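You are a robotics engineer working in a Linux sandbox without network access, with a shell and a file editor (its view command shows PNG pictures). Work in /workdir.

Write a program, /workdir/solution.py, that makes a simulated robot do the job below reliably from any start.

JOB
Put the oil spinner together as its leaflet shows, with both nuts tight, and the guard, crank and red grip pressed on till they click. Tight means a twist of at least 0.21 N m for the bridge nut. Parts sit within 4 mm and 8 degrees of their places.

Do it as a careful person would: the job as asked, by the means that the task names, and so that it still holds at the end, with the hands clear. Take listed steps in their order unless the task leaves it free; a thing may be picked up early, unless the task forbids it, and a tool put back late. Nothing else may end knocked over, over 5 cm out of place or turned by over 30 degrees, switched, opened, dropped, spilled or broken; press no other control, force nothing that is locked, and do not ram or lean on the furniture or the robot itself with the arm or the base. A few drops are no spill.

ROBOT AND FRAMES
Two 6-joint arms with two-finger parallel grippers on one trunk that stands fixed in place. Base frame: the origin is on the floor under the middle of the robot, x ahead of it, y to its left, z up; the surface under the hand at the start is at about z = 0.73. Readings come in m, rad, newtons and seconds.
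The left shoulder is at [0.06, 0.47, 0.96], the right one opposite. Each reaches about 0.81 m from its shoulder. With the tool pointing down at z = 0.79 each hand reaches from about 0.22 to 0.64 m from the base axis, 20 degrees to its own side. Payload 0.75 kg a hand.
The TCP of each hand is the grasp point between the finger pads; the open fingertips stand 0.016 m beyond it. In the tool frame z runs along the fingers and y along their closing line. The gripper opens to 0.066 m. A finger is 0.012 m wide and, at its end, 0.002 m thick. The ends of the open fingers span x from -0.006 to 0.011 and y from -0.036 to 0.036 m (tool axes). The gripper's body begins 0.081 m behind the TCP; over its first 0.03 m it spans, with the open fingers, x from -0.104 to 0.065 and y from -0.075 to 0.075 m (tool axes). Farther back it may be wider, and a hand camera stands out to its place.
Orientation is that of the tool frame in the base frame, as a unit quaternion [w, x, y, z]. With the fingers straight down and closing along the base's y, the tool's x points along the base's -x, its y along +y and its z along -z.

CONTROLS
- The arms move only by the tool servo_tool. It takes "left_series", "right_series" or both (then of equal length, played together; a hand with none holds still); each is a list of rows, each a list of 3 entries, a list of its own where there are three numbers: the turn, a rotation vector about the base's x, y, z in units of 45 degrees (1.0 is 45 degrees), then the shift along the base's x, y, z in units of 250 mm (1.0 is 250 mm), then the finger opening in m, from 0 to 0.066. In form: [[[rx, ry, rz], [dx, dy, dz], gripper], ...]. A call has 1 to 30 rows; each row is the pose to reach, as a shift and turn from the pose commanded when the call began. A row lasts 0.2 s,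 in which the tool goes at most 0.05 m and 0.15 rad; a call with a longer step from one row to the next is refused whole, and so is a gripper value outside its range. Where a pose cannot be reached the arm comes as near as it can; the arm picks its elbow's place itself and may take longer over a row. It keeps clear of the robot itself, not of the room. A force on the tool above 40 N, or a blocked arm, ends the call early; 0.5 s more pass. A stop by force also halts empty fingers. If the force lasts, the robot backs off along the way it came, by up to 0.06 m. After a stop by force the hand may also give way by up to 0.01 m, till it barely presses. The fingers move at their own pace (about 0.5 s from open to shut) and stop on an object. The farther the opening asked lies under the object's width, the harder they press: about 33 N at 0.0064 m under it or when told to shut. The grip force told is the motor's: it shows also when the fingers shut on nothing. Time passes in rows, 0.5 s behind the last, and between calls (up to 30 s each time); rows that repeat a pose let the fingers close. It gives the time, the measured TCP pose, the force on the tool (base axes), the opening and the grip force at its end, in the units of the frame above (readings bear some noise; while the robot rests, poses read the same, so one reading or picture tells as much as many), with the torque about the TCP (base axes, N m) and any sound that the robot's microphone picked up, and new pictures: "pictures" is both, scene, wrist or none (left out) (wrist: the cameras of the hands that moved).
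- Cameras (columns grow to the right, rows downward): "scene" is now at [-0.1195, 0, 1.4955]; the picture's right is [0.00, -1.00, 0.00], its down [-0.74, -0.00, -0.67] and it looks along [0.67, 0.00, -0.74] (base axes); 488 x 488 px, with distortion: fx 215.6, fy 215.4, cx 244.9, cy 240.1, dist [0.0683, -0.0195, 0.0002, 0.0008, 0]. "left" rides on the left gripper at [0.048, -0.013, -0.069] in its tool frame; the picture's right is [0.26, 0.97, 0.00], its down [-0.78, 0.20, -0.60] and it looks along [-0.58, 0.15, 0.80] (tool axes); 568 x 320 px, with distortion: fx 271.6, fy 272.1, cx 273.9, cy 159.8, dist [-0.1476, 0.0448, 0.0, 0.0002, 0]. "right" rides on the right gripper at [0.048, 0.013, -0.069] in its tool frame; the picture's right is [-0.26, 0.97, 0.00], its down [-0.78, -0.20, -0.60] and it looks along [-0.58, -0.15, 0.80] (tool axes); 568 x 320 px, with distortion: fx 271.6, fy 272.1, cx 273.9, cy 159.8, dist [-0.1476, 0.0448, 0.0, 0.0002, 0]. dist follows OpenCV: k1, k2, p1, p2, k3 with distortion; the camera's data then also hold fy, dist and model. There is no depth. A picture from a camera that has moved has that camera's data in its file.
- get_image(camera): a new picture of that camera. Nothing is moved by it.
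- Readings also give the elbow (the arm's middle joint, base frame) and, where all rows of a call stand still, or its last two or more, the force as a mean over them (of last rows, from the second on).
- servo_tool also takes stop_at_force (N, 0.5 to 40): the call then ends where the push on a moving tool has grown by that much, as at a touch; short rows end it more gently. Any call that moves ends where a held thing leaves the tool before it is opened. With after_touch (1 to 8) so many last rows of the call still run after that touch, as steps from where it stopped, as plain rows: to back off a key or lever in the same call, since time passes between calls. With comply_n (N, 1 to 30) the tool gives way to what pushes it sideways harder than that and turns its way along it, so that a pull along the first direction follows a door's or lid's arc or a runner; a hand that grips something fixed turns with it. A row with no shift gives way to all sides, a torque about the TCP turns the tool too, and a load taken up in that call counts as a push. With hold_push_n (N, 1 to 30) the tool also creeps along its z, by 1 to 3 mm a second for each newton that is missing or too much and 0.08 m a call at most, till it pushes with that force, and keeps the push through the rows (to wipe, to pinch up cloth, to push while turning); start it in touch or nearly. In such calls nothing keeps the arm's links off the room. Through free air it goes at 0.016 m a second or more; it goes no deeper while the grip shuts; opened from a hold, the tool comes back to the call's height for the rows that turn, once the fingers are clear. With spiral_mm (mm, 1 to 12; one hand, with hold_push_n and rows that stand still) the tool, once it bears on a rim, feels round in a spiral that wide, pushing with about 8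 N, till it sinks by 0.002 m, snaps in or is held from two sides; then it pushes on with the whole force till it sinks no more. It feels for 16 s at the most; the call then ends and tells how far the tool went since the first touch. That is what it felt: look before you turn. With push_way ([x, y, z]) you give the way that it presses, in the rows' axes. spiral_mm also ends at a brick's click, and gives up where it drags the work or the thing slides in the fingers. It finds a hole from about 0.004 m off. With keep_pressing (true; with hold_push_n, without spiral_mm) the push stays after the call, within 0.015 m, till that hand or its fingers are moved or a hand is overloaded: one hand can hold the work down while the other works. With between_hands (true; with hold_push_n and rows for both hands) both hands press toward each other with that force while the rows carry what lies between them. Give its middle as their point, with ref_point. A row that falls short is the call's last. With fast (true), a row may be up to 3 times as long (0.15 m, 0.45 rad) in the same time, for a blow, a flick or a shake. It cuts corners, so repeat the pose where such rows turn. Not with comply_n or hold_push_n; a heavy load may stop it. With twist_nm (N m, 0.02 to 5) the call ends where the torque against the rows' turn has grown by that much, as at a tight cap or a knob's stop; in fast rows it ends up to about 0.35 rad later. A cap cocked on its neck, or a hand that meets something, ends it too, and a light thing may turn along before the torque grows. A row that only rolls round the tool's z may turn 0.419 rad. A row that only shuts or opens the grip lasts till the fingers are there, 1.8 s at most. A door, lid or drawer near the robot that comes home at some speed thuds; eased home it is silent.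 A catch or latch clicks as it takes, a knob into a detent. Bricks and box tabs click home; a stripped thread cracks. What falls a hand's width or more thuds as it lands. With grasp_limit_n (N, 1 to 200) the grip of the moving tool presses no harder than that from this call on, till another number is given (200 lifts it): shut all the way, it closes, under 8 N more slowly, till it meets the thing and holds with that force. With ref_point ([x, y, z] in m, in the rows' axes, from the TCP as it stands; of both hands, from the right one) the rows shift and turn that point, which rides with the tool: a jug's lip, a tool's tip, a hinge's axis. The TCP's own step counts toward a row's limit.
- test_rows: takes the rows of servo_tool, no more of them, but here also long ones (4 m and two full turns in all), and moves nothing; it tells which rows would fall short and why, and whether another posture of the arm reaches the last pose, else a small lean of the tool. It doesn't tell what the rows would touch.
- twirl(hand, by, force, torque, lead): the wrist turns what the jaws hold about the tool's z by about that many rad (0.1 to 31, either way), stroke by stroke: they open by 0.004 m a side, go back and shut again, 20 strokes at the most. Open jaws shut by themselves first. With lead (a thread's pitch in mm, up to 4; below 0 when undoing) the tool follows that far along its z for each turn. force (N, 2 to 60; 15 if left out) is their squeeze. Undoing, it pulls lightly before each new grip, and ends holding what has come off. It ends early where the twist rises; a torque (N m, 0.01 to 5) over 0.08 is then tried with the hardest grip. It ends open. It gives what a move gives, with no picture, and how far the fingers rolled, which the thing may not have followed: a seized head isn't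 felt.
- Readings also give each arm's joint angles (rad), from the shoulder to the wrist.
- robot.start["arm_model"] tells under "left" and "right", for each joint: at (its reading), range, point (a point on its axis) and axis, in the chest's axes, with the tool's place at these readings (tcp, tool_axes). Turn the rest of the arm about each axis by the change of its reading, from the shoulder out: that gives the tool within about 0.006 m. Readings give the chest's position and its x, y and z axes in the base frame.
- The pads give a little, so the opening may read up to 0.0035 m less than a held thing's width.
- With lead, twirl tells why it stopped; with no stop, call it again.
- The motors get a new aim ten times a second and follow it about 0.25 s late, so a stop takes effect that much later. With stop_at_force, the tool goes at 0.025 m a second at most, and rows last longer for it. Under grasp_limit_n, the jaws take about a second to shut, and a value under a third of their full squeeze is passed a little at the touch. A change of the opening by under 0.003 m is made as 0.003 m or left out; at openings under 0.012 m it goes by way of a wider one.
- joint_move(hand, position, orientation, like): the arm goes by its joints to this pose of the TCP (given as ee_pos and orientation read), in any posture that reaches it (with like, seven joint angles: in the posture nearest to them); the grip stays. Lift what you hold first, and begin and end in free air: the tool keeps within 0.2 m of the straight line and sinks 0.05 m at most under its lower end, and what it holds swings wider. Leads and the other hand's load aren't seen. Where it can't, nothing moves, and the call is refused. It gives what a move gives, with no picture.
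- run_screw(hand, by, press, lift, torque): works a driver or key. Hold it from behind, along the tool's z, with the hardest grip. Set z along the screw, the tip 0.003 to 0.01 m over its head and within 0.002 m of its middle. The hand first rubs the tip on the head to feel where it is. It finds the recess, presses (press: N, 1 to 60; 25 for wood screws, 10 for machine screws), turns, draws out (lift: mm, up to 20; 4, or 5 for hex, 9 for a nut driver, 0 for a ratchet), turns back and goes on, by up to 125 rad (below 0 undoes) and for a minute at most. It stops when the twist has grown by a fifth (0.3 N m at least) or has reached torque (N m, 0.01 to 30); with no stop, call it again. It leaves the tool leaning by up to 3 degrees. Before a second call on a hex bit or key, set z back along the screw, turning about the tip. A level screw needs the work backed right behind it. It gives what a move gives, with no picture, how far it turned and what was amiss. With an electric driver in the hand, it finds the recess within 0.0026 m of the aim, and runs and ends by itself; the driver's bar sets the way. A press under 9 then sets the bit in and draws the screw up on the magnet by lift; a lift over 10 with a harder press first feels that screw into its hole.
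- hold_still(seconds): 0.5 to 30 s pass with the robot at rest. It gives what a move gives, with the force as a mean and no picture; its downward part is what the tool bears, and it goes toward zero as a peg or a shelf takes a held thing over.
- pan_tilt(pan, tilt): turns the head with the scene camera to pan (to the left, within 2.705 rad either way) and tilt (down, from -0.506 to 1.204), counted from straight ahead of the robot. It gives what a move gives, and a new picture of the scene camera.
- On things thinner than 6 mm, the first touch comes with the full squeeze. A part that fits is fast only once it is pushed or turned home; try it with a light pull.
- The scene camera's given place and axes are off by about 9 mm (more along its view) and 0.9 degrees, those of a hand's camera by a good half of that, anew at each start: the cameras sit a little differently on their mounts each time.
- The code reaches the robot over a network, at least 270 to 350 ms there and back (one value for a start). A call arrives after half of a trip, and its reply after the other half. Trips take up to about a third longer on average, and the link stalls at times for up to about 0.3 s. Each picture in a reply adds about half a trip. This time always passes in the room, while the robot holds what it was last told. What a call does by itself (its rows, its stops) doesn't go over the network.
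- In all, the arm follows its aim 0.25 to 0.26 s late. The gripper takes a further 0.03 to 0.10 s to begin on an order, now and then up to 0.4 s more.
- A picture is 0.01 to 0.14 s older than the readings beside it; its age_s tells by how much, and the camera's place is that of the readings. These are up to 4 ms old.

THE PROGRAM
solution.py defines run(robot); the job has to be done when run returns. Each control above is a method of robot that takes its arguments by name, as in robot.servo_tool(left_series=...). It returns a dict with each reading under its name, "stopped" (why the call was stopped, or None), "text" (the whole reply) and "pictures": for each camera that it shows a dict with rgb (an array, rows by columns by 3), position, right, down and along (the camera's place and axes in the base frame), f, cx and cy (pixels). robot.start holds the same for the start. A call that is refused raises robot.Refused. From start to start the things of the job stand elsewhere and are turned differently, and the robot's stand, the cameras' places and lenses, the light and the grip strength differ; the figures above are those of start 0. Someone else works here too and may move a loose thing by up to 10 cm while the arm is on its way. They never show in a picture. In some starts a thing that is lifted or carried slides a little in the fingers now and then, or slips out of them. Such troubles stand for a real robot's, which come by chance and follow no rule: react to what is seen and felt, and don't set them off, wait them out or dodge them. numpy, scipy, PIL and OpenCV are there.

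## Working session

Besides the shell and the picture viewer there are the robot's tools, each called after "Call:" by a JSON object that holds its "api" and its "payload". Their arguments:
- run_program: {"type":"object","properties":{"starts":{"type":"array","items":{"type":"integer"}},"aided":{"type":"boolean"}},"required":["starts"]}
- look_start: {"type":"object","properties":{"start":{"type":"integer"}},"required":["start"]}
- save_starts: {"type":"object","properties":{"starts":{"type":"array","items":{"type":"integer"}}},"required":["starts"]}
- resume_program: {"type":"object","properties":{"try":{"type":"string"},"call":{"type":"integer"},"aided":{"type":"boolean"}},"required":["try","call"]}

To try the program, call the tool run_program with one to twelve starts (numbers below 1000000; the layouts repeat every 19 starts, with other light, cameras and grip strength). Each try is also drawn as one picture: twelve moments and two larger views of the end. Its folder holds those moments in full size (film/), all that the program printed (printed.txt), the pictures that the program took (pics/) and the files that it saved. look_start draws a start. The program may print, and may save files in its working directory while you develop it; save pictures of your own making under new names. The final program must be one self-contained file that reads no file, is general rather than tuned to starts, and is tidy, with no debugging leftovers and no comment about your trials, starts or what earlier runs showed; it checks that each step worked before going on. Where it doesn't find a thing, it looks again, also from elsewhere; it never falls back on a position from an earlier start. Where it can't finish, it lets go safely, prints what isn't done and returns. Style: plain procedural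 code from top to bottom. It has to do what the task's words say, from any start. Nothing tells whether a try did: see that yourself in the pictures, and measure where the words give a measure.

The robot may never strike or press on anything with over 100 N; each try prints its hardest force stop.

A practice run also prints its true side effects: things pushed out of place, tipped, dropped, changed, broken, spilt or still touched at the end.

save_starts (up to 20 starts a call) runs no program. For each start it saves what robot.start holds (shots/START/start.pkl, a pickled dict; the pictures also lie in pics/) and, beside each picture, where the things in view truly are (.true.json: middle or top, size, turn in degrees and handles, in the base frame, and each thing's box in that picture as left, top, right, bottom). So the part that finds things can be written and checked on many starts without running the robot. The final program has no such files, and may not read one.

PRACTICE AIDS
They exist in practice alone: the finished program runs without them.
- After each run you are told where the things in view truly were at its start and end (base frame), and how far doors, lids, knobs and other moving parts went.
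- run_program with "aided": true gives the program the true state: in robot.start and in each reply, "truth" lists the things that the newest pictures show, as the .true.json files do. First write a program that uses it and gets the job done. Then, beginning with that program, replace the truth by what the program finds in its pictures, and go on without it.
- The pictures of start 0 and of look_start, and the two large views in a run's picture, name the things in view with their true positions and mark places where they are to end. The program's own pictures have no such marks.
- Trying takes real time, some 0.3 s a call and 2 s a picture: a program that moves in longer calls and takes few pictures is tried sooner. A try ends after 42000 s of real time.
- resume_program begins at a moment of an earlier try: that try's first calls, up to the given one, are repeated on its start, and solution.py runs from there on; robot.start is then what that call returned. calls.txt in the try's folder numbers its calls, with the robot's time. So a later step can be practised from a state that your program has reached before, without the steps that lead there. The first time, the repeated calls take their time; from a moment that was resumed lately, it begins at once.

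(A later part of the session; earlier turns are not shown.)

```bash
cd /workdir && cat src/d_vision.py src/e_state.py
```

```text
# ---------------------------------------------------------------- fitting models to pictures

def project(view, points):
    """Pixels of points given in the camera's frame."""
    k1, k2, p1, p2, k3 = view['dist']
    depth = np.maximum(points[..., 2], 1e-4)
    x, y = np.clip(points[..., 0] / depth, -1.8, 1.8), np.clip(points[..., 1] / depth, -1.8, 1.8)
    r2 = x * x + y * y
    gain = 1 + r2 * (k1 + r2 * (k2 + r2 * k3))
    return np.stack([x * gain + 2 * p1 * x * y + p2 * (r2 + 2 * x * x),
                     y * gain + p1 * (r2 + 2 * y * y) + 2 * p2 * x * y], -1) * view['focal'] + view['centre']


def in_sight(view, points):
    """Which points (in the camera's frame) fall into the picture and beside the hand's own fingers."""
    pixel = project(view, points)
    height, width = view['open'].shape
    inside = (points[..., 2] > 0.02) & (pixel > 4).all(-1) & (pixel < (width - 5, height - 5)).all(-1)
    inside[inside] = view['open'][pixel[inside][:, 1].astype(int), pixel[inside][:, 0].astype(int)]
    return inside


def ramp(value, low, high):
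    return np.clip((value - low) / (high - low), 0, 1)


def colour_maps(image):
    """How well each pixel suits each of COLOURS, in percent."""
    hue, sat, val = cv2.split(cv2.cvtColor(cv2.GaussianBlur(image, (0, 0), 0.8) + 2, cv2.COLOR_RGB2HSV))
    hue = np.where(hue > 300, hue - 360, hue)
    maps = {'grey': ramp(sat, 0.6, 0.4),
            'green': ramp(hue, 100, 125) * ramp(hue, 195, 175) * ramp(sat, 0.2, 0.35),
            'orange': ramp(hue, 8, 15) * ramp(hue, 38, 32) * ramp(sat, 0.5, 0.65),
            'yellow': ramp(hue, 28, 35) * ramp(hue, 70, 58) * ramp(sat, 0.55, 0.72),
            'red': ramp(hue, -20, -10) * ramp(hue, 16, 10) * ramp(sat, 0.5, 0.65),
            'black': ramp(val, 90, 50) * ramp(sat, 0.7, 0.5),
            'white': ramp(sat, 0.35, 0.22) * ramp(val, 50, 100)}
    return np.stack([100 * maps[name] for name in COLOURS]).astype(np.uint8)


def new_view(picture):
    image = picture['rgb']
    return {'image': image, 'colours': colour_maps(np.float32(image)), 'maps': {}, 'open': np.ones(image.shape[:2], bool),
            'focal': np.array([picture['f'], picture.get('fy', picture['f'])]),
            'centre': np.array([picture['cx'], picture['cy']]), 'dist': picture.get('dist', np.zeros(5))}


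def search_maps(view, spread):
    """Edge strength in eight directions, then the colour maps, in percent and smeared over about 'spread' pixels."""
    maps = view['maps']
    if 'edges' not in maps:
        soft = cv2.GaussianBlur(np.log(np.float32(view['image']) + 20), (0, 0), 0.7)
        gx, gy = cv2.Sobel(soft, -1, 1, 0) / 8, cv2.Sobel(soft, -1, 0, 1) / 8
        xx, xy, yy = (gx * gx).sum(2), (gx * gy).sum(2), (gy * gy).sum(2)
        slope = [np.sqrt(np.abs(xx * np.cos(a) ** 2 + xy * np.sin(2 * a) + yy * np.sin(a) ** 2)).astype(np.float32)
                 for a in np.arange(8) * np.pi / 8]
        across = [np.maximum(slope[i] - 1.5 * slope[i - 4] - 0.005, 0) for i in range(8)]
        maps['edges'] = [np.uint8(100 * g / (g + 0.04) + 0.5) for g in across]
    if spread not in maps:
        disc = cv2.getStructuringElement(cv2.MORPH_ELLIPSE, (2 * int(spread * 0.7) + 1,) * 2)
        layers = [cv2.GaussianBlur(np.float32(layer), (0, 0), spread * 0.6)
                  for layer in [cv2.dilate(edges, disc) for edges in maps['edges']] + list(view['colours'])]
        layers[:8] = [edges - 0.7 * cv2.blur(edges, (int(6 * spread) + 9,) * 2) for edges in layers[:8]]
        maps[spread] = np.rint(layers).astype(np.int8)
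    return maps[spread]


def visible_edges(items, poses, gap_px):
    """For each item (view, model, weight) the edge points that its picture should show."""
    outlines = []
    for (view, model, weight), pose in zip(items, poses):
        eye = inverse(pose)[:3, 3]
        rows = outline(model if weight else [], eye, gap_px * max(np.linalg.norm(eye), 0.07) / view['focal'][0])
        outlines.append(rows[in_sight(view, carry(pose, rows[:, :3]))])
    owner = np.concatenate([np.full(len(rows), k) for k, rows in enumerate(outlines)])
    lifted = np.concatenate([carry(pose, rows[:, :3] + rows[:, 6:9] * 0.3 * MM) for rows, pose in zip(outlines, poses)])
    seen = np.ones(len(owner), bool)
    for (view, model, _), pose in zip(items, poses):
        test, back = seen & np.array([item[0] is view for item in items])[owner], inverse(pose)
        seen[test] = ~hidden_by(model, carry(back, lifted[test]), back[:3, 3])
    found = []
    for k, ((view, _, weight), pose) in enumerate(zip(items, poses)):
        rows = outlines[k][seen[owner == k]]
        points = carry(pose, rows[:, :3])
        pixel = project(view, points)
        tangent = project(view, points + rows[:, 3:6] @ pose[:3, :3].T * 1e-4) - pixel
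        outward = project(view, points + rows[:, 9:12] @ pose[:3, :3].T * 1e-4) - pixel
        normal = unit(tangent)[:, ::-1] * (1, -1)
        normal *= np.where(np.sum(normal * outward, 1) < 0, -1, 1)[:, None]
        length = np.linalg.norm(tangent, axis=1) * points[:, 2] / (1e-4 * view['focal'][0])
        moves = [axis + 0 * points for axis in np.eye(3)] + [np.cross(axis, points - pose[:3, 3]) for axis in np.eye(3)]
        found.append({'pixel': pixel, 'normal': normal, 'colour': rows[:, 13].astype(int), 'solid': rows[:, 14],
                      'weight': weight * rows[:, 12] * np.minimum(length, 1),
                      'slope': (project(view, points + np.array(moves) * 1e-5) - pixel).transpose(1, 2, 0) / 1e-5})
    return found


def suitability(view, edges, moves, spread):
    """How well an outline suits the picture's edges and colours after each of some small moves (6 x n)."""
    maps = search_maps(view, spread)
    height, width = maps.shape[1:]
    u, v = [edges['pixel'][:, k, None].astype(np.float32) + 0.5
            + edges['slope'][:, k].astype(np.float32) @ moves.astype(np.float32) for k in (0, 1)]
    direction = np.round(np.arctan2(*edges['normal'].T[::-1]) / (np.pi / 8)).astype(int) % 8
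    total = 0
    for layer, side, gain in ((direction, 0, 1.0), (8 + edges['colour'], -1, 0.5), (8 + edges['colour'], 1, -0.3)):
        step = (edges['normal'] * side * (1.5 + 0.5 * spread)).astype(np.float32)
        index = (np.clip(u + step[:, :1], 0, width - 1).astype(np.int32)
                 + width * (np.clip(v + step[:, 1:], 0, height - 1).astype(np.int32) + height * layer[:, None]))
        total = total + gain * edges['weight'].astype(np.float32) @ maps.take(index).astype(np.float32)
    return total / 100


def coarse_fit(items, poses_of, twists, spreads):
    """Random search, ever narrower, for the x at which edges and colours suit the pictures best."""
    random = np.random.default_rng(0)
    x = np.zeros(twists.shape[2])
    scatter = np.eye(len(x)) * 1.2
    for spread in spreads:
        found, origin = visible_edges(items, poses_of(x), 6), x
        amount = sum(edges['weight'].sum() for edges in found) + 1e-9
        for _ in range(2):
            tries = x + random.standard_normal((700, len(x))) @ scatter.T
            tries[0] = x
            score = sum(suitability(item[0], edges, twist @ (tries - origin).T, spread) / amount
                        for item, edges, twist in zip(items, found, twists) if len(edges['pixel']))
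            best = tries[np.argsort(0.002 * (tries ** 2).sum(1) - score)[:30]]
            x = best[:6].mean(0)
            scatter = np.linalg.cholesky(0.8 * (best - x).T @ (best - x) / 30 + 0.2 * scatter @ scatter.T)
    return x


def nearest_edges(view, edges, reach):
    """Along each edge point's normal: the offset to the likeliest edge in the picture, and its clearness."""
    half = int(2.5 * reach) + 3
    steps = np.arange(-half, half + 0.1, 0.5)
    line = edges['pixel'][:, None] + edges['normal'][:, None] * steps[:, None]
    tangent, image = (edges['normal'][:, ::-1] * (1, -1))[:, None], np.float32(view['image'])
    strip = sum(cv2.remap(image, (line + tangent * k).astype(np.float32), None, cv2.INTER_CUBIC,
                          borderMode=cv2.BORDER_REPLICATE) for k in (-1.2, 0, 1.2)) / 3
    change = strip[:, 3:] - strip[:, :-3]
    slope = np.sqrt((change ** 2).sum(2) + 3 * ((change - change.mean(2, keepdims=True)) ** 2).sum(2))
    left, mid, right = slope[:, :-2], slope[:, 1:-1], slope[:, 2:]
    offset = steps[2:-3] + 0.25 + np.clip(0.25 * (right - left) / np.maximum(2 * mid - left - right, 1e-6), -0.3, 0.3)
    floor = 5 + 0.08 * strip[:, 2:-3].mean(2)
    clear = mid ** 2 / (mid ** 2 + floor ** 2) * ((mid >= left) & (mid > right))
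    pick = np.argmax(clear * mid ** 0.5 * np.exp(-0.5 * (offset / reach) ** 2), 1)[:, None]
    return np.take_along_axis(offset, pick, 1)[:, 0], np.take_along_axis(clear, pick, 1)[:, 0]


def fit(items, poses_of, size):
    """Finds the x (in units of its expected scatter) for which the items' outlines lie on the pictures' edges.

    poses_of(x) gives each item's pose in its camera's frame. Returns x, its covariance and, for each item,
    how much outline is in view, how much of that lies on an edge and how much has its colour.
    """
    before = np.array(poses_of(np.zeros(size)))
    change = (np.array([poses_of(step) for step in np.eye(size) * 1e-3]) - before) / 1e-3
    spin = change[..., :3, :3] @ before[:, :3, :3].transpose(0, 2, 1)
    twists = np.concatenate([change[..., :3, 3], spin[..., [2, 0, 1], [1, 2, 0]]], 2).transpose(1, 2, 0)
    fitted = [item[2] > 0 for item in items]
    effects = twists[fitted] * [[1], [1], [1], [0.05], [0.05], [0.05]]
    strengths, ways = np.linalg.svd(np.concatenate(effects), full_matrices=False)[1:]
    ways = ways[:max(1, np.sum(strengths > 1 * MM))].T
    widest = np.max(np.linalg.norm(effects, 2, (1, 2)) / np.linalg.norm(before[fitted, :3, 3], axis=1))
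    spreads = (16, 10, 6, 3, 1.5)[int(widest < 3.5 * DEG) + int(widest < 0.8 * DEG):]
    x = ways @ coarse_fit(items, lambda few: poses_of(ways @ few), twists @ ways, spreads)
    for reach in (2.5, 2.0, 1.5, 1.2, 1.2, 1.2):
        normal_matrix, pull, marks = np.eye(size), -x, np.zeros((len(items), 3))
        for (view, _, _), edges, twist, mark in zip(items, visible_edges(items, poses_of(x), 3), twists, marks):
            if len(edges['pixel']) < 2:
                continue
            offset, clear = nearest_edges(view, edges, reach)
            weight = edges['weight'] * clear / (1 + (offset / (0.7 * reach)) ** 2) ** 2
            rows = np.c_[np.einsum('ij,ijk->ik', edges['normal'], edges['slope']), offset,
                         edges['normal'], np.ones(len(offset))]
            for solid in np.unique(edges['solid']):
                # Each solid may look a little shifted or swollen; the last three columns take that up.
                sums = rows.T @ (rows * (weight * (edges['solid'] == solid))[:, None])
                sums /= 1 + sums[9, 9] / 80
                sums = sums[:7, :7] - sums[:7, 7:] @ np.linalg.solve(sums[7:, 7:] + np.diag([16, 16, 4]), sums[7:, :7])
                normal_matrix = normal_matrix + twist.T @ sums[:6, :6] @ twist
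                pull = pull + twist.T @ sums[:6, 6]
            u, v = np.round(edges['pixel'] - 2 * edges['normal']).astype(int).T
            mark[:] = edges['weight'] @ np.c_[rows[:, 9], clear * np.exp(-0.3 * offset ** 2),
                                              view['colours'][edges['colour'], v, u] / 100]
        x = x + np.linalg.solve(normal_matrix, pull)
    return x, np.linalg.inv(normal_matrix), marks


# ---------------------------------------------------------------- the arms and what is known of the room

SHOULDER = {'left': np.array([0.06, 0.47, 0.96]), 'right': np.array([0.06, -0.47, 0.96])}
MIRROR = {'left': np.array([-1, 1, 1, -1, 1, -1.0]), 'right': np.ones(6)}
UPPER_ARM, FOREARM, HAND_LENGTH, BEND = 0.3059, 0.3, 0.1997, 0.196
LOWEST = np.array([-3.054, -1.815, 0.035, -3.054, -1.8326, -3.054])
HIGHEST = np.array([3.054, 1.2217, 3.1067, 3.054, 2.199, 3.054])

# How far an arm's readings may be off: joint offsets, shift of the arm, fixed error of the tool,
# error of the tool that changes with the posture, sag of the shoulder.
ARM_SCATTER = np.r_[np.array([1.2, 0.6, 0.6, 3, 2, 3]) * DEG, [4 * MM] * 3, [0.7 * MM] * 3, [0.3 * DEG] * 3,
                    [0.5 * MM] * 3, [0.15 * DEG] * 3, 0.7 * DEG]

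# All errors and places form one estimate with one covariance; SLOTS tells whose rows are which.
SLOTS = {**{hand: np.arange(22) + 22 * k for k, hand in enumerate(HANDS)},
         **{name: np.arange(6) + 44 + 6 * k for k, name in enumerate(KIT)}}
COVARIANCE = np.zeros((44 + 6 * len(KIT),) * 2)
ARMS = {}       # hand -> readings, errors, camera mount and last command
THINGS = {}     # name -> 'on' (table, base or a hand) and 'pose' (in the frame of that)
ROOM = {}       # the robot, the places to keep out of, the sounds heard


def forearm_pose(hand, joints):
    q = joints * MIRROR[hand]
    return frame(SHOULDER[hand], UP * q[0]) @ about_y(q[1] + BEND) @ frame(UP * UPPER_ARM, (0, q[2] - BEND, 0))


def forward(hand, joints):
    q = joints * MIRROR[hand]
    return (forearm_pose(hand, joints) @ frame(UP * FOREARM, UP * q[3]) @ about_y(q[4])
            @ frame(UP * HAND_LENGTH, UP * q[5]))


def backward(hand, poses):
    """The joints, elbow up and wrist bent forward, for one pose or many; the arm is straight where it is too far."""
    x, y, z = np.moveaxis(poses[..., :3, 3] - poses[..., :3, 2] * HAND_LENGTH - SHOULDER[hand], -1, 0)
    bend = np.arccos(np.clip((x * x + y * y + z * z - UPPER_ARM ** 2 - FOREARM ** 2) / (2 * UPPER_ARM * FOREARM), -1, 1))
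    lean = np.arctan2(np.hypot(x, y), z) - np.arctan2(FOREARM * np.sin(bend), UPPER_ARM + FOREARM * np.cos(bend))
    waist = np.arctan2(y, x)
    a, b = waist[..., None], (lean + bend)[..., None]
    ahead = np.cos(a) * poses[..., 0, :3] + np.sin(a) * poses[..., 1, :3]
    aside = np.cos(a) * poses[..., 1, :3] - np.sin(a) * poses[..., 0, :3]
    under = np.cos(b) * ahead - np.sin(b) * poses[..., 2, :3]
    along_arm = np.sin(b) * ahead + np.cos(b) * poses[..., 2, :3]
    return MIRROR[hand] * np.stack([waist, lean - BEND, bend + BEND, np.arctan2(aside[..., 2], under[..., 2]),
                                    np.arccos(np.clip(along_arm[..., 2], -1, 1)),
                                    np.arctan2(along_arm[..., 1], -along_arm[..., 0])], -1)


def joint_errors(errors, joints):
    stretch = 0.5 * (np.sin(joints[..., 1:2] + BEND) + np.sin(joints[..., 1:2] + joints[..., 2:3])) - 0.5
    return errors[:6] + stretch * (0, errors[21], 0, 0, 0, 0)


def tool_error(errors):
    return frame(errors[9:12] + errors[15:18], errors[12:15] + errors[18:21])


def tool_pose(hand, arm=None, change=0):
    """Where the tool truly is at the arm's readings."""
    arm, errors = arm or ARMS[hand], ARMS[hand]['errors'] + change
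    return (frame(errors[6:9]) @ forward(hand, arm['joints'] + joint_errors(errors, arm['joints']))
            @ arm['rest'] @ tool_error(errors))


def joints_for(hand, pose):
    """The readings at which the tool truly has this pose."""
    errors = ARMS[hand]['errors']
    joints = backward(hand, frame(-errors[6:9]) @ pose @ inverse(tool_error(errors)))
    return joints - joint_errors(errors, joints)


def pose_at(hand, joints):
    return tool_pose(hand, {'joints': joints, 'rest': np.eye(4)})


def take_readings(reply):
    ROOM['clicks'] += any(sound in str(reply.get('heard')) for sound in ('snap', 'click'))
    for hand, arm in ARMS.items():
        if hand + '_joint angles' in reply:
            w, x, y, z = reply[hand + '_orientation']
            read = frame(reply[hand + '_ee_pos'], Rotation.from_quat([x, y, z, w]).as_matrix())
            arm['joints'] = np.delete(np.array(reply[hand + '_joint angles']), 2)
            arm['rest'] = inverse(forward(hand, arm['joints'])) @ read
            arm['opening'] = reply[hand + '_opening']
            arm['force'] = np.array(reply.get(hand + '_mean force', reply[hand + '_ft_force']))
            arm['torque'] = np.array(reply[hand + '_wrist_torque'])
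    return reply


def holding(hand):
    return next((name for name, thing in THINGS.items() if thing['on'] == hand), None)


def things_on(support):
    return [name for name, thing in THINGS.items() if thing['on'] == support]


def varied(name, change):
    """A thing's pose on its support, shifted and turned (about the pads, or its middle)."""
    thing = THINGS[name]
    pivot = PAD if thing['on'] in HANDS else carry(thing['pose'], MIDDLES[name])
    return nudged(thing['pose'], change[SLOTS[name][:3]], change[SLOTS[name][3:]], pivot)


def pose_of(name, tools=None, change=np.zeros(len(COVARIANCE))):
    support = THINGS[name]['on']
    if support in HANDS:
        return (tools[support] if tools else tool_pose(support)) @ varied(name, change)
    return (pose_of('base', tools, change) if support == 'base' else np.eye(4)) @ varied(name, change)


def middle_of(name):
    return carry(pose_of(name), MIDDLES[name])


def doubt(name, shift, turn):
    """Allows for a thing to have moved by so many mm and degrees, along and about its support's axes."""
    COVARIANCE[SLOTS[name], SLOTS[name]] += np.r_[np.ones(3) * shift * MM, np.ones(3) * turn * DEG] ** 2 + 1e-12


def believe(name, support, pose, shift, turn):
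    THINGS[name] = {'on': support, 'pose': pose}
    COVARIANCE[SLOTS[name]] = COVARIANCE[:, SLOTS[name]] = 0
    doubt(name, shift, turn)


def hand_view(hand):
    """A new picture of a hand's camera, with the readings that go with it and the hand's own fingers masked."""
    view = new_view(ROOM['robot'].get_image(camera=hand)['pictures'][hand])
    view.update(hand=hand, arms={each: dict(ARMS[each]) for each in HANDS})
    mask_fingers(view)
    return view


def scene_view():
    picture = ROOM['robot'].get_image(camera='scene')['pictures']['scene']
    left, _, right = np.linalg.svd(np.stack([picture['right'], picture['down'], picture['along']], 1))
    return {**new_view(picture), 'pose': frame(picture['position'], left @ right)}


def forget_postures(view):
    """Lets what was learnt of the tools' passing errors fade by how far the arms have moved since."""
    for hand, arm in ARMS.items():
        joints, rows = view['arms'][hand]['joints'], SLOTS[hand][15:21]
        keep = np.exp(-np.abs(joints - arm['seen at']) @ (2, 2, 2, 1, 1, 0.5) - 0.02)
        COVARIANCE[rows] *= keep
        COVARIANCE[:, rows] *= keep
        COVARIANCE[rows, rows] += (1 - keep ** 2) * ARM_SCATTER[15:21] ** 2
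        arm['errors'][15:21] *= keep
        arm['seen at'] = joints


def mask_fingers(view):
    covered = np.zeros(view['open'].shape, np.uint8)
    for solid in fingers(view['arms'][view['hand']]['opening']):
        corners = carry(inverse(ARMS[view['hand']]['mount']), solid['points'])
        slices = np.linspace(corners[:4], corners[4:], 5)
        for pair in np.concatenate([slices[:-1], slices[1:]], 1):
            if pair[:, 2].min() > 0.01:
                cv2.fillConvexPoly(covered, cv2.convexHull(project(view, pair).astype(np.int32)), 1)
    view['open'] = cv2.dilate(covered, np.ones((7, 7), np.uint8)) == 0


def camera_pose(view):
    if 'hand' not in view:
        return view['pose']
    return tool_pose(view['hand'], view['arms'][view['hand']]) @ ARMS[view['hand']]['mount']


def in_line(eye, name, other):
    """Whether the other thing may hide some of the named one."""
    a, b = middle_of(name) - eye, middle_of(other) - eye
    far, near = np.linalg.norm(a), np.linalg.norm(b)
    return (near - SIZES[other] < far + SIZES[name]
            and np.linalg.norm(a / far - b / near) < 1.2 * (SIZES[name] / far + SIZES[other] / near))


def weigh(views, names):
    """Fits the named things, and with them the arms' errors, to hand pictures; changes nothing yet."""
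    entries, rows = [], [SLOTS[name] for name in names]
    for k, view in enumerate(views):
        eye, other = camera_pose(view)[:3, 3], OTHER[view['hand']]
        entries += [(k, name, KIT[name]['model'], float(name in names)) for name in THINGS
                    if any(in_line(eye, wanted, name) for wanted in names)]
        at_work = np.linalg.norm(tool_pose(other, view['arms'][other])[:3, 3] - eye) < 0.3
        entries += [(k, other, fingers(view['arms'][other]['opening']) + HAND_BODY, 0.5)] * int(at_work)
        rows += [SLOTS[view['hand']]] + [SLOTS[other]] * int(at_work or holding(other) in names)
    rows = np.unique(np.concatenate(rows))
    root = np.linalg.cholesky(COVARIANCE[np.ix_(rows, rows)])
    basis = np.linalg.solve(root, COVARIANCE[rows]).T

    def poses_of(x):
        change = basis @ x
        tools = [{hand: tool_pose(hand, view['arms'][hand], change[SLOTS[hand]]) for hand in HANDS} for view in views]
        eyes = [inverse(both[view['hand']] @ ARMS[view['hand']]['mount']) for both, view in zip(tools, views)]
        return [eyes[k] @ (tools[k][name] if name in HANDS else pose_of(name, tools[k], change))
                for k, name, _, _ in entries]

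    x, covariance, marks = fit([(views[k], model, weight) for k, _, model, weight in entries], poses_of, len(rows))
    scores = {}
    for name in names:
        amount, edge, colour = marks[[entry[1] == name for entry in entries]].sum(0)
        scores[name] = edge / (amount + 6) * min(1, 0.3 + colour / (amount + 1e-9))
    return {'change': basis @ x, 'learnt': basis @ (np.eye(len(x)) - covariance) @ basis.T, 'scores': scores,
            'surprise': x @ x}


def adopt(trial):
    for hand in HANDS:
        ARMS[hand]['errors'] = ARMS[hand]['errors'] + trial['change'][SLOTS[hand]]
    for name in THINGS:
        THINGS[name]['pose'] = varied(name, trial['change'])
    COVARIANCE[:] -= trial['learnt']


def observe(views, names, least=0.45, jump=None):
    """Learns from the pictures if they show the first of the named things about where it is thought to be.

    It may also have made a jump of so many mm and degrees, if that suits the pictures clearly better.
    """
    forget_postures(views[-1])
    name, trial, steady = names[0], weigh(views, names), COVARIANCE.copy()
    if jump and trial['scores'][name] < 0.78:
        doubt(name, *jump)
        jumped = weigh(views, names)
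        if jumped['scores'][name] > max(trial['scores'][name], least) + 0.06:
            trial = jumped
        else:
            COVARIANCE[:] = steady
    if trial['scores'][name] >= least:
        adopt(trial)
    for view in views:
        view['maps'].clear()
    return trial['scores'][name] >= least
```

```bash
cd /workdir && cat src/f_plan.py src/g_motion.py
```

```text
# ---------------------------------------------------------------- planning

def cheapest(options, further_cost, tries=60):
    """Of (cost, choice) pairs the best one once further_cost(choice) is added, which is asked only where it matters."""
    best = (np.inf, None)
    for count, (cost, choice) in enumerate(sorted(options, key=lambda option: option[0])):
        if cost + 0.1 >= best[0] or count >= tries:
            break
        cost += further_cost(choice)
        if cost < best[0]:
            best = (cost, choice)
    return best


def strain(joints):
    """How awkward postures are: nearly straight at elbow or wrist, or near a joint's end. Endless if too much so."""
    bend, wrist, room = joints[..., 2] - BEND, joints[..., 4], np.minimum(joints - LOWEST, HIGHEST - joints).min(-1)
    cost = (3 * ramp(bend, 0.75, 0.22) ** 2 + 1.5 * ramp(wrist, 0.6, 0.25) ** 2 + 1.5 * ramp(room, 0.35, 0.06) ** 2
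            + 0.08 * (joints[..., 3] ** 2 + joints[..., 5] ** 2))
    return np.where((bend < 0.22) | (wrist < 0.25) | (room < 0.06), np.inf, cost)


def obstacles(hand, skip=None):
    """The points that a hand has to keep off; those of the other hand are left out if no hand is named."""
    clouds = [ROBOT_CLOUD, *ROOM['keep out']]
    clouds += [carry(pose_of(name), CLOUDS[name]) for name in THINGS if name != skip and THINGS[name]['on'] != hand]
    if hand:
        other = ARMS[OTHER[hand]]
        skin = surface(fingers(other['opening']) + HAND_BODY, 10 * MM)
        clouds += [carry(pose, skin) for pose in [tool_pose(OTHER[hand])] + other['claims']]
    return np.ascontiguousarray(np.concatenate(clouds).T)


def hand_gaps(hand, joints, model, cloud, floor):
    """The room that is left at the fingertips, and round the rest of the hand and the forearm."""
    pose = pose_at(hand, joints)
    heights = np.array([solid['points'] for solid in model]) @ pose[2, :3] + pose[2, 3]
    gaps = np.minimum(gaps_to(model, pose, cloud), heights.min(1) - floor)
    if pose[0, 3] < 0.35:  # the robot guards its own body by its readings, not by where the hand truly is
        gaps = np.minimum(gaps, gaps_to(model, forward(hand, joints), ROBOT_CLOUD.T))
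    return gaps[:2].min(), min(gaps[2:].min(), gaps_to(FOREARM_BODY, forearm_pose(hand, joints), cloud)[0])


def lifted_posture(hand, joints, level, pull):
    """The posture with the tool raised to a level and drawn toward the shoulder."""
    pose = pose_at(hand, joints)
    wrist = pose[:3, 3] - pose[:3, 2] * HAND_LENGTH - SHOULDER[hand]
    height, out = wrist[2] + max(level - pose[2, 3], 0.03), np.hypot(*wrist[:2])
    share = min(max(out - pull, min(out, 0.3)), np.sqrt(0.6 ** 2 - height ** 2)) / out
    lifted = joints_for(hand, frame(np.r_[wrist[:2] * share, height] - wrist) @ pose)
    return lifted if strain(lifted) < np.inf and abs(lifted[3] - joints[3]) < 1 else np.r_[lifted[:3], joints[3:]]


def between(hand, start, goal, step):
    """Postures from start (left out) to goal, no point of the hand going farther than about step at a time."""
    poses = np.array([forward(hand, joints) for joints in np.linspace(start, goal, 5)])
    moves = np.diff(poses, axis=0)
    longest = np.maximum(np.linalg.norm(moves[:, :3, 3], axis=1), 0.2 * np.linalg.norm(moves[:, :3, :3], axis=(1, 2)))
    return list(np.linspace(start, goal, int(4 * longest.max() / step) + 2)[1:])


def plan_route(hand, goal, opening):
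    """The corners of a way to the goal posture that keeps the hand and its load off everything, or None."""
    start, load = ARMS[hand]['joints'], holding(hand)
    model, cloud = fingers(opening) + HAND_BODY, obstacles(hand)

    def room_at(joints):
        pose, gaps = pose_at(hand, joints), list(hand_gaps(hand, joints, model, cloud, ROOM['floor']))
        if load:
            carried = pose @ THINGS[load]['pose']
            gaps += [gaps_to(KIT[load]['model'], carried, cloud).min(),
                     (CLOUDS[load] @ carried[2, :3]).min() + carried[2, 3] - ROOM['floor']]
        return pose[:3, 3], np.array(gaps)

    ends = [room_at(start), room_at(goal)]

    def risk(corners):
        total = 0
        for a, b in zip([start] + corners, corners):
            for joints in between(hand, a, b, 25 * MM):
                place, gaps = room_at(joints)
                wanted = np.min([room - 2 * MM + 0.25 * np.linalg.norm(place - end) for end, room in ends], 0)
                total += np.sum((np.maximum(np.minimum(wanted, 28 * MM) - gaps, 0) / (10 * MM)) ** 2)
                if (gaps < np.minimum(np.minimum(ends[0][1], ends[1][1]) - 4 * MM, 2 * MM)).any():
                    return np.inf
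        return total

    routes = [[goal]] + [[lifted_posture(hand, start, level, first), lifted_posture(hand, goal, level, last), goal]
                         for level in (0.85, 0.91, 0.97, 1.03, 1.1)
                         for first, last in ((0, 0), (0.07, 0), (0, 0.07), (0.15, 0.15))]
    return cheapest([(np.abs(np.diff([start] + route, axis=0)).sum(0) @ (1, 1, 0.5, 0.2, 0.2, 0.1), route)
                     for route in routes], risk)[1]


def plan_viewpoint(hand, target, distance, slope, heading=None):
    """A free posture that shows the target from about so far, looking down at a slope along a heading, or None."""
    heading = bearing_of(target - SHOULDER[hand]) if heading is None else heading
    model, cloud, mount = fingers(WIDE) + HAND_BODY, obstacles(hand), ARMS[hand]['mount']
    screens = [(KIT[name]['model'], inverse(pose_of(name))) for name in THINGS
               if np.linalg.norm(middle_of(name) - target) > SIZES[name] + 5 * MM]
    screens.append((HAND_BODY, inverse(tool_pose(OTHER[hand]))))
    costs, cameras = zip(*[(2 * aside ** 2 + 4 * steeper ** 2 + 3 * (farther - 1),
                            frame(target, UP * (heading + aside)) @ about_y(np.pi / 2 + slope + steeper)
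                            @ frame(-UP * distance * farther, (0, 12 * DEG, 0)))
                           for aside in np.arange(-90, 91, 15) * DEG for farther in (1, 1.15, 1.35, 1.7, 2.2, 3)
                           for steeper in np.arange(-50, 41, 10) * DEG if 0 < slope + steeper < 110 * DEG])
    postures = joints_for(hand, np.array(cameras) @ about_z(np.pi / 2) @ inverse(mount))

    def hindrance(joints):
        gap = min(hand_gaps(hand, joints, model, cloud, ROOM['floor']))
        eye = (pose_at(hand, joints) @ mount)[:3, 3]
        hidden = any(hidden_by(solids, carry(back, [target]), carry(back, eye))[0] for solids, back in screens)
        return np.inf if gap < 18 * MM else 2 * ramp(gap, 30 * MM, 18 * MM) + 5 * hidden

    return cheapest(zip(costs + 0.5 * strain(postures), postures), hindrance, 400)[1]


def list_grasps(name):
    """Tool poses in the part's frame, by kind (hold and lean) and heading, with each kind's cost and width."""
    headings = (90, 270) if name == 'bridge' else range(0, 360, 10)
    leans = range(-180, 180, 5) if name in SMALL else range(-60, 61, 5)
    poses, costs, widths = zip(*[(frame(np.array([-back, aside, up]) * MM) @ about_y(np.pi - lean * DEG) @ frame(-PAD),
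                                  cost, width) for back, aside, up, width, cost in KIT[name]['holds'] for lean in leans])
    return {'tools': np.array([about_z(heading * DEG) for heading in headings]) @ np.array(poses)[:, None],
            'costs': np.array(costs), 'widths': np.array(widths) * MM}


def backed_off(tools):
    """Where the open hand waits before it takes a part and after it has let go."""
    return frame(UP * 20 * MM) @ tools @ frame(-UP * 22 * MM)


def seat_of(name, height=None):
    """A part's pose in its seat, or at a height (mm) on its way there, as told by the thing that guides it."""
    guide = KIT[name]['guide'] if KIT[name].get('guide') in things_on('base') else 'base'
    place = np.r_[KIT[name]['seat'][:2], height or KIT[name]['seat'][2]] - KIT[guide]['seat']
    return frame(carry(pose_of(guide), place * MM), pose_of('base')[:3, :3])


def new_stand(name, hand, pose, seat=False, bother=0):
    """All grasps of one hand on a part that lies, or is to lie, at this pose, with the cost of the arm's posture."""
    if name not in GRASPS:
        GRASPS[name] = list_grasps(name)
    tools = pose @ GRASPS[name]['tools']
    passed = [tools, backed_off(tools)]
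    if seat:
        rise = (KIT[name]['gates'][0] - KIT[name]['seat'][2] + 12) * MM
        passed += [frame(UP * rise * share) @ tools for share in (0.5, 1)]
        passed += [pose @ about_z(angle * DEG) @ GRASPS[name]['tools'] for angle in (-40, 40) if name in NUTS]
    joints = joints_for(hand, np.array(passed))
    slant = np.arccos(np.clip(-tools[..., 2, 2], -1, 1))
    cost = strain(joints).max(0) + GRASPS[name]['costs'][:, None] + bother + (slant / (50 * DEG)) ** 2 + 4 * tools[..., 2, 1] ** 2
    floor = floor_under(name, pose)
    lowest = (tools[..., 2, :3] @ HAND_CORNERS.T).min(-1) + tools[..., 2, 3]
    return {'name': name, 'hand': hand, 'pose': pose, 'seat': seat, 'joints': joints, 'floor': floor, 'crowding': {},
            'cost': np.where((slant > 72 * DEG) | (lowest < floor + 0.5 * MM), np.inf, cost)}


def floor_under(name, pose):
    """How low the fingers may go beside a part: to the table only if it lies flat there, clear of the board."""
    leaning = 0.2 < abs(pose[2, 2]) < 0.99 or name not in SMALL
    return BOARD if leaning else np.clip(carry(pose, CLOUDS[name])[:, 2].min(), TABLE, BOARD)


def opening_for(stand, grasp):
    width = GRASPS[stand['name']]['widths'][grasp[0]]
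    return width + (14 if not stand['seat'] else 10 if width > 6 * MM else 6) * MM


def crowding(stand, grasp):
    """The cost of the little room that the hand has with this grasp."""
    hand = stand['hand']
    if 'cloud' not in stand:
        own = carry(stand['pose'], CLOUDS[stand['name']])[:0 if stand['seat'] else None]
        place = stand['pose'][:3, 3]
        stand['cloud'] = within(np.c_[obstacles(None, stand['name']), own.T], place - 0.33, place + 0.33)
    if grasp not in stand['crowding']:
        cost, model = 0, fingers(opening_for(stand, grasp)) + HAND_BODY
        for joints in stand['joints'][(slice(None), *grasp)]:
            if cost < np.inf:
                tips, body = hand_gaps(hand, joints, model, stand['cloud'], stand['floor'])
                cost = max(cost, np.inf if tips < 0.5 * MM or body < 3 * MM else
                           2 * ramp(tips, 3.5 * MM, 0.5 * MM) ** 2 + 6 * ramp(body, 14 * MM, 3 * MM) ** 3)
        stand['crowding'][grasp] = cost
    return stand['crowding'][grasp]


def alike_grasps(stand):
    """The stand's costs and grasps in rows; the grasps of a row are the same but for the part's symmetry."""
    kinds, headings = stand['cost'].shape
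    alike = KIT[stand['name']]['turns'] or headings
    return stand['cost'].reshape(-1, alike), np.moveaxis(np.indices((kinds, headings)), 0, -1).reshape(-1, alike, 2)


def best_grasp(stand, row):
    costs, grasps = alike_grasps(stand)
    return cheapest(zip(costs[row], map(tuple, grasps[row])), lambda grasp: crowding(stand, grasp))


def chosen(stand, row):
    """The stand with the best grasp of a row: its tool pose, the openings and the postures that the arm passes."""
    grasp, grasps = best_grasp(stand, row)[1], GRASPS[stand['name']]
    expect(grasp, f"no hand has room to handle the {stand['name']}")
    return {**{key: stand[key] for key in ('name', 'hand', 'pose', 'seat')}, 'row': row,
            'tool': stand['pose'] @ grasps['tools'][grasp], 'width': grasps['widths'][grasp[0]],
            'opening': opening_for(stand, grasp), 'postures': stand['joints'][(slice(None), *grasp)]}


def carry_options(starts, goals):
    return [(cost, (start, goal, row)) for start in starts for goal in goals if start['hand'] == goal['hand']
            for row, cost in enumerate(alike_grasps(start)[0].min(1) + alike_grasps(goal)[0].min(1)) if cost < np.inf]


def plan_carry(starts, goals):
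    """The cost, and the two stands and the row of grasps, of the best way to bring a part from one pose to another."""
    def further_cost(choice):
        cost = 0
        for stand in choice[:2]:
            if cost < np.inf:
                cost += best_grasp(stand, choice[2])[0] - alike_grasps(stand)[0][choice[2]].min()
        return cost
    return cheapest(carry_options(starts, goals), further_cost, 400)


def free_spots(name):
    """Places amid the kit's first layout, hence on the board, with room for this part and the fingers round it."""
    grid = np.array([(x, y) for x in np.arange(0.24, 0.7, 0.01) for y in np.arange(-0.5, 0.6, 0.01)])
    radius = np.linalg.norm(CLOUDS[name][:, :2] - MIDDLES[name][:2], axis=1).max()
    inside = np.array([cv2.pointPolygonTest(ROOM['board'], tuple(point), True) for point in grid])
    room = np.minimum(cKDTree(obstacles(None, name)[:2].T).query(grid)[0], inside + 0.03) - radius
    spots = []
    while room.max() > 0.012 and len(spots) < 10:
        spots.append((3 * ramp(room.max(), 0.045, 0.012) ** 2, grid[room.argmax()]))
        room[np.linalg.norm(grid - spots[-1][1], axis=1) < 0.07] = 0
    return spots


def resting(name, place, turn, floor=BOARD):
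    """The pose of a part that is turned so, has its middle over a place and touches the floor."""
    middle = carry(turn, MIDDLES[name])
    return frame((place[0] - middle[0], place[1] - middle[1], floor - (CLOUDS[name] @ turn[2, :3]).min())) @ turn


def plan_move(name, to_seat=True):
    """The next carry for a part: to its seat, or to a free spot from where a hand gets it there better."""
    starts = [new_stand(name, hand, pose_of(name)) for hand in HANDS]
    seats = [new_stand(name, hand, seat_of(name), True) for hand in HANDS]
    direct = plan_carry(starts, seats) if to_seat else (np.inf, None)
    choice = direct[1] if direct[0] < 7 else plan_detour(name, starts, seats, direct[0]) or direct[1]
    expect(choice, f'no hand has room to take the {name}')
    return chosen(choice[0], choice[2]), chosen(choice[1], choice[2])


def plan_set_down(name, hand, row):
    """A free spot for a part that is in the hand already."""
    stands = [new_stand(name, hand, resting(name, spot, about_z(angle * DEG)), bother=tightness)
              for tightness, spot in free_spots(name) for angle in range(0, 360, 30 if KIT[name]['turns'] else 360)]
    expect(stands, f'there is no room to put the {name} down')
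    return chosen(min(stands, key=lambda stand: best_grasp(stand, row)[0]), row)


def plan_hold(name):
    """The best grasp on a part that is at its seat already."""
    seats = [new_stand(name, hand, seat_of(name), True) for hand in HANDS]
    choice = plan_carry(seats, seats)[1]
    expect(choice, f'no hand has room to hold the {name}')
    stand = chosen(*choice[1:])
    rise = frame(pose_of(name)[:3, 3] - stand['pose'][:3, 3])
    return {**stand, 'pose': rise @ stand['pose'], 'tool': rise @ stand['tool']}


def plan_detour(name, starts, seats, most):
    """The first carry of the best way to the seat by a free spot, or None if that costs too much."""
    now = pose_of(name)
    if name == 'bridge':  # close to the robot's edge, the hand has room only when it slants away from it
        starts += [new_stand(name, hand, nudged(now, -UP * abs(slant) * 0.3 * MM, now[:3, 1] * slant * DEG, middle_of(name)),
                             bother=abs(slant) / 6) for hand in HANDS for slant in (-9, -6, -3, 3, 6, 9)]
    yaws = [about_z(angle * DEG) for angle in range(0, 360, 30)]
    turns = [(0, turn) for turn in (yaws if KIT[name]['turns'] else yaws[:1])]
    turns += [(4, yaw @ about_y(KIT[name].get('lying', 95) * DEG)) for yaw in yaws if name in SMALL and now[2, 2] < 0.6]
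    options = []
    for tightness, spot in free_spots(name):
        for bother, turn in turns:
            stops = [new_stand(name, hand, resting(name, spot, turn)) for hand in HANDS]
            there, on = [min([cost for cost, _ in carry_options(*leg)] + [most])
                         for leg, most in (((starts, stops), np.inf), ((stops, seats), 25))]
            options.append((3 + tightness + bother + there + on, (stops, there + on)))
    cost, choice = cheapest(options, lambda option: plan_carry(starts, option[0])[0] - option[1]
                            + min(plan_carry(option[0], seats)[0], 25), 14)
    return plan_carry(starts, choice[0])[1] if cost < most else None


# ---------------------------------------------------------------- moving the soft arms

FRICTION = np.array([2, 12, 6, 2, 2, 2]) * 0.001        # rad by which a turning joint trails its command
STIFFNESS = np.array([150, 250, 235, 72, 70, 25.0])     # N m per rad
TRUST = np.array([0.25, 0.4, 0.35, 0.15, 0.15, 0.15])    # share of a small miss that is put down to the command
PARKED = {hand: frame((0.3, SHOULDER[hand][1] * 1.1, 1.08), (0, 170 * DEG, 0)) for hand in HANDS}


def jacobian(hand, joints):
    """The tool's shift and turn for each joint's turn."""
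    pose = forward(hand, joints)
    moved = [forward(hand, joints + step) for step in np.eye(6) * 1e-5]
    return np.array([np.r_[m[:3, 3] - pose[:3, 3], rotvec(m[:3, :3] @ pose[:3, :3].T)] for m in moved]).T / 1e-5


def sag(hand, joints):
    """How far the joints' commands lie from where the arm's weight lets them rest."""
    slopes, pose = jacobian(hand, joints), forward(hand, joints)
    tipping = np.cross(slopes[3:].T, pose[:3, 2])[:, 2]
    return np.r_[0, 0.04 * (slopes[2, 1] - HAND_LENGTH * tipping[1]), -0.008, 0.009 * tipping[3:]]


def send(hand, aims, rest=2, opening=None, **options):
    """Sets the fingers, plays joint commands as rows of the tool, and lets the arm come to rest on the last."""
    arm, reply = ARMS[hand], None
    if opening is not None:
        arm['grip'], aims = opening, [arm['aim']] + aims
    aims = aims + aims[-1:] * rest
    for first in range(0, len(aims), 30):
        start, rows = forward(hand, arm['aim']), []
        for aim in aims[first:first + 30]:
            arm['aim'] = np.clip(aim, np.r_[LOWEST[:2], BEND + 0.1, LOWEST[3:]] + 0.01, HIGHEST - 0.01)
            pose = forward(hand, arm['aim'])
            rows.append([list(rotvec(pose[:3, :3] @ start[:3, :3].T) / (45 * DEG)),
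                         list((pose[:3, 3] - start[:3, 3]) / 0.25), float(np.clip(arm['grip'], 0, WIDE))])
        reply = take_readings(ROOM['robot'].servo_tool(**{hand + '_series': rows}, **options))
        if reply['stopped'] or any('out of reach' in key for key in reply):
            arm['aim'] = arm['joints'] + sag(hand, arm['joints'])
            arm['width'] = np.inf if 'left the tool' in reply['text'] else arm['width']
            raise RuntimeError(f"the {hand} arm stopped short: {reply['stopped'] or 'out of reach'}")
    return reply


def travel(hand, goal, opening=None):
    """Takes the hand through free air to a posture, slowly near both ends."""
    arm = ARMS[hand]
    route = None if goal is None else plan_route(hand, goal, max(arm['opening'], opening or 0))
    expect(route, f'the {hand} hand has no free way')
    fine = np.array([arm['joints']] + [joints for a, b in zip([arm['joints']] + route, route)
                                       for joints in between(hand, a, b, 4 * MM) + [b] * 3 * (b is not goal)])
    fastest, k, aims = 6 if holding(hand) else 7, 0, []
    while k < len(fine) - 1:
        ahead = k + int(np.clip(min(2 + k / 2, (len(fine) - k) / 2), 1, fastest))
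        aims.append(fine[ahead] + sag(hand, fine[ahead]) + FRICTION * np.tanh((fine[ahead] - fine[k]) / 0.003))
        k = ahead
    arm['grip'] = arm['grip'] if opening is None else opening
    send(hand, [aim for a, b in zip([arm['aim']] + aims, aims) for aim in between(hand, a, b, 38 * MM)])
    arm['aim'] = arm['aim'] - 0.6 * (goal - arm['joints'])


def parked(hand):
    return np.abs(ARMS[hand]['joints'] - backward(hand, PARKED[hand])).max() < 0.06


def park(hand):
    """Takes the hand out of the way; a move by the joints then sets its command to a known pose."""
    joints = backward(hand, PARKED[hand])
    if 'base' in THINGS and not parked(hand):
        travel(hand, joints)
    x, y, z, w = Rotation.from_matrix(PARKED[hand][:3, :3]).as_quat()
    take_readings(ROOM['robot'].joint_move(hand=hand, position=list(PARKED[hand][:3, 3]), orientation=[w, x, y, z],
                                           like=list(np.insert(joints, 2, 0))))
    ARMS[hand]['aim'] = joints


def steer(hand, pose, push=0.0, point=PAD, free=True):
    """One straight move to a pose near by."""
    start = tool_pose(hand)
    shift, turn = pose[:3, 3] - start[:3, 3], rotvec(pose @ inverse(start))
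    shares = np.linspace(0, 1, int(max(np.linalg.norm(shift), 0.08 * np.linalg.norm(turn)) / (5 * MM)) + 2)
    follow(hand, [nudged(start, shift * share, turn * share) for share in shares[1:]], push, point, free)


def follow(hand, poses, push=0.0, point=PAD, free=True, **options):
    """Takes the tool through poses; each joint is led by its play, and bent for a downward push at a point.

    Commands are only given as steps, so what the joints then lack tells where the command truly stands;
    the more surely if the hand is in free air.
    """
    arm, start = ARMS[hand], tool_pose(hand)
    path = joints_for(hand, np.array([start] + poses))
    path += arm['joints'] - path[0]
    leads = FRICTION * np.clip(np.diff(path, axis=0) / 0.0015, -1, 1)
    wrench = -push * np.r_[UP, np.cross(start[:3, :3] @ point, UP)]
    aims = [joints + lead + sag(hand, joints) + jacobian(hand, joints).T @ wrench / STIFFNESS
            for joints, lead in list(zip(path, np.r_[leads[:1], leads]))[len(poses) == 1:]]
    send(hand, [aim for a, b in zip([arm['aim']] + aims, aims) for aim in between(hand, a, b, 38 * MM)], 1, **options)
    lack = np.clip(path[-2], path[-1] + leads[-1] - FRICTION, path[-1] + leads[-1] + FRICTION) - arm['joints']
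    if free and not push:
        arm['aim'] = arm['aim'] - lack * (TRUST + (0.85 - TRUST) * ramp(np.abs(lack).max(), 0.006, 0.025))
    elif not push:
        arm['aim'] = arm['aim'] - 0.6 * TRUST * lack / max(np.abs(lack).max() / 0.008, 1)


def miss(hand, pose, point):
    """By how much a point that rides with the tool is off, and by what angle the tool is."""
    now = tool_pose(hand)
    return carry(now, point) - carry(pose, point), np.linalg.norm(rotvec(now @ inverse(pose)))


def settle(hand, pose, tolerance=0.8 * MM, point=PAD):
    for count in range(10):
        shift, turn = miss(hand, pose, point)
        if max(np.hypot(*shift[:2]), abs(shift[2]) / 2, turn * 0.07) < tolerance * (1 + 0.1 * count):
            return
        steer(hand, pose)


def glide(hand, pose, step=20 * MM):
    """Goes straight to a pose near by, making up after each step for what the joints trailed."""
    start = tool_pose(hand)
    shift, turn = pose[:3, 3] - start[:3, 3], rotvec(pose @ inverse(start))
    count = int(max(np.linalg.norm(shift), 0.08 * np.linalg.norm(turn)) / step) + 1
    for share in np.arange(1, count + 1) / count:
        steer(hand, nudged(start, shift * share, turn * share))


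def feed(hand, pose, point=PAD, slack=0.0, most=9, way=1):
    """Goes straight down (or up) to a pose till it is there or held back by so many newtons; returns what is left.

    Within slack the hand is left to follow a guide sideways.
    """
    push, step, shift = 0, 3 * MM, miss(hand, pose, point)[0]
    for _ in range(50):
        if way * shift[2] < 0.6 * MM or push > most:
            break
        aside = unit(shift[:2]) * min(np.hypot(*shift[:2]), slack)
        drop = min(step, way * shift[2] + 0.3 * MM)
        steer(hand, frame((*aside, shift[2] - way * drop)) @ pose, way * push, point, False)
        before, shift = shift[2], miss(hand, pose, point)[0]
        went = way * (before - shift[2]) > 0.35 * drop + 0.1 * MM * push
        push, step = (0, min(step + 1 * MM, 7 * MM)) if went else (push + 3, 2 * MM)
    return way * shift[2]


def set_grip(hand, opening, **options):
    send(hand, [], 2, opening, **options)


def ease(hand):
    """Takes the push out of the arm, so that it stays where it is when it comes free."""
    arm = ARMS[hand]
    send(hand, between(hand, arm['aim'], arm['joints'] + sag(hand, arm['joints']), 8 * MM), 1)
```

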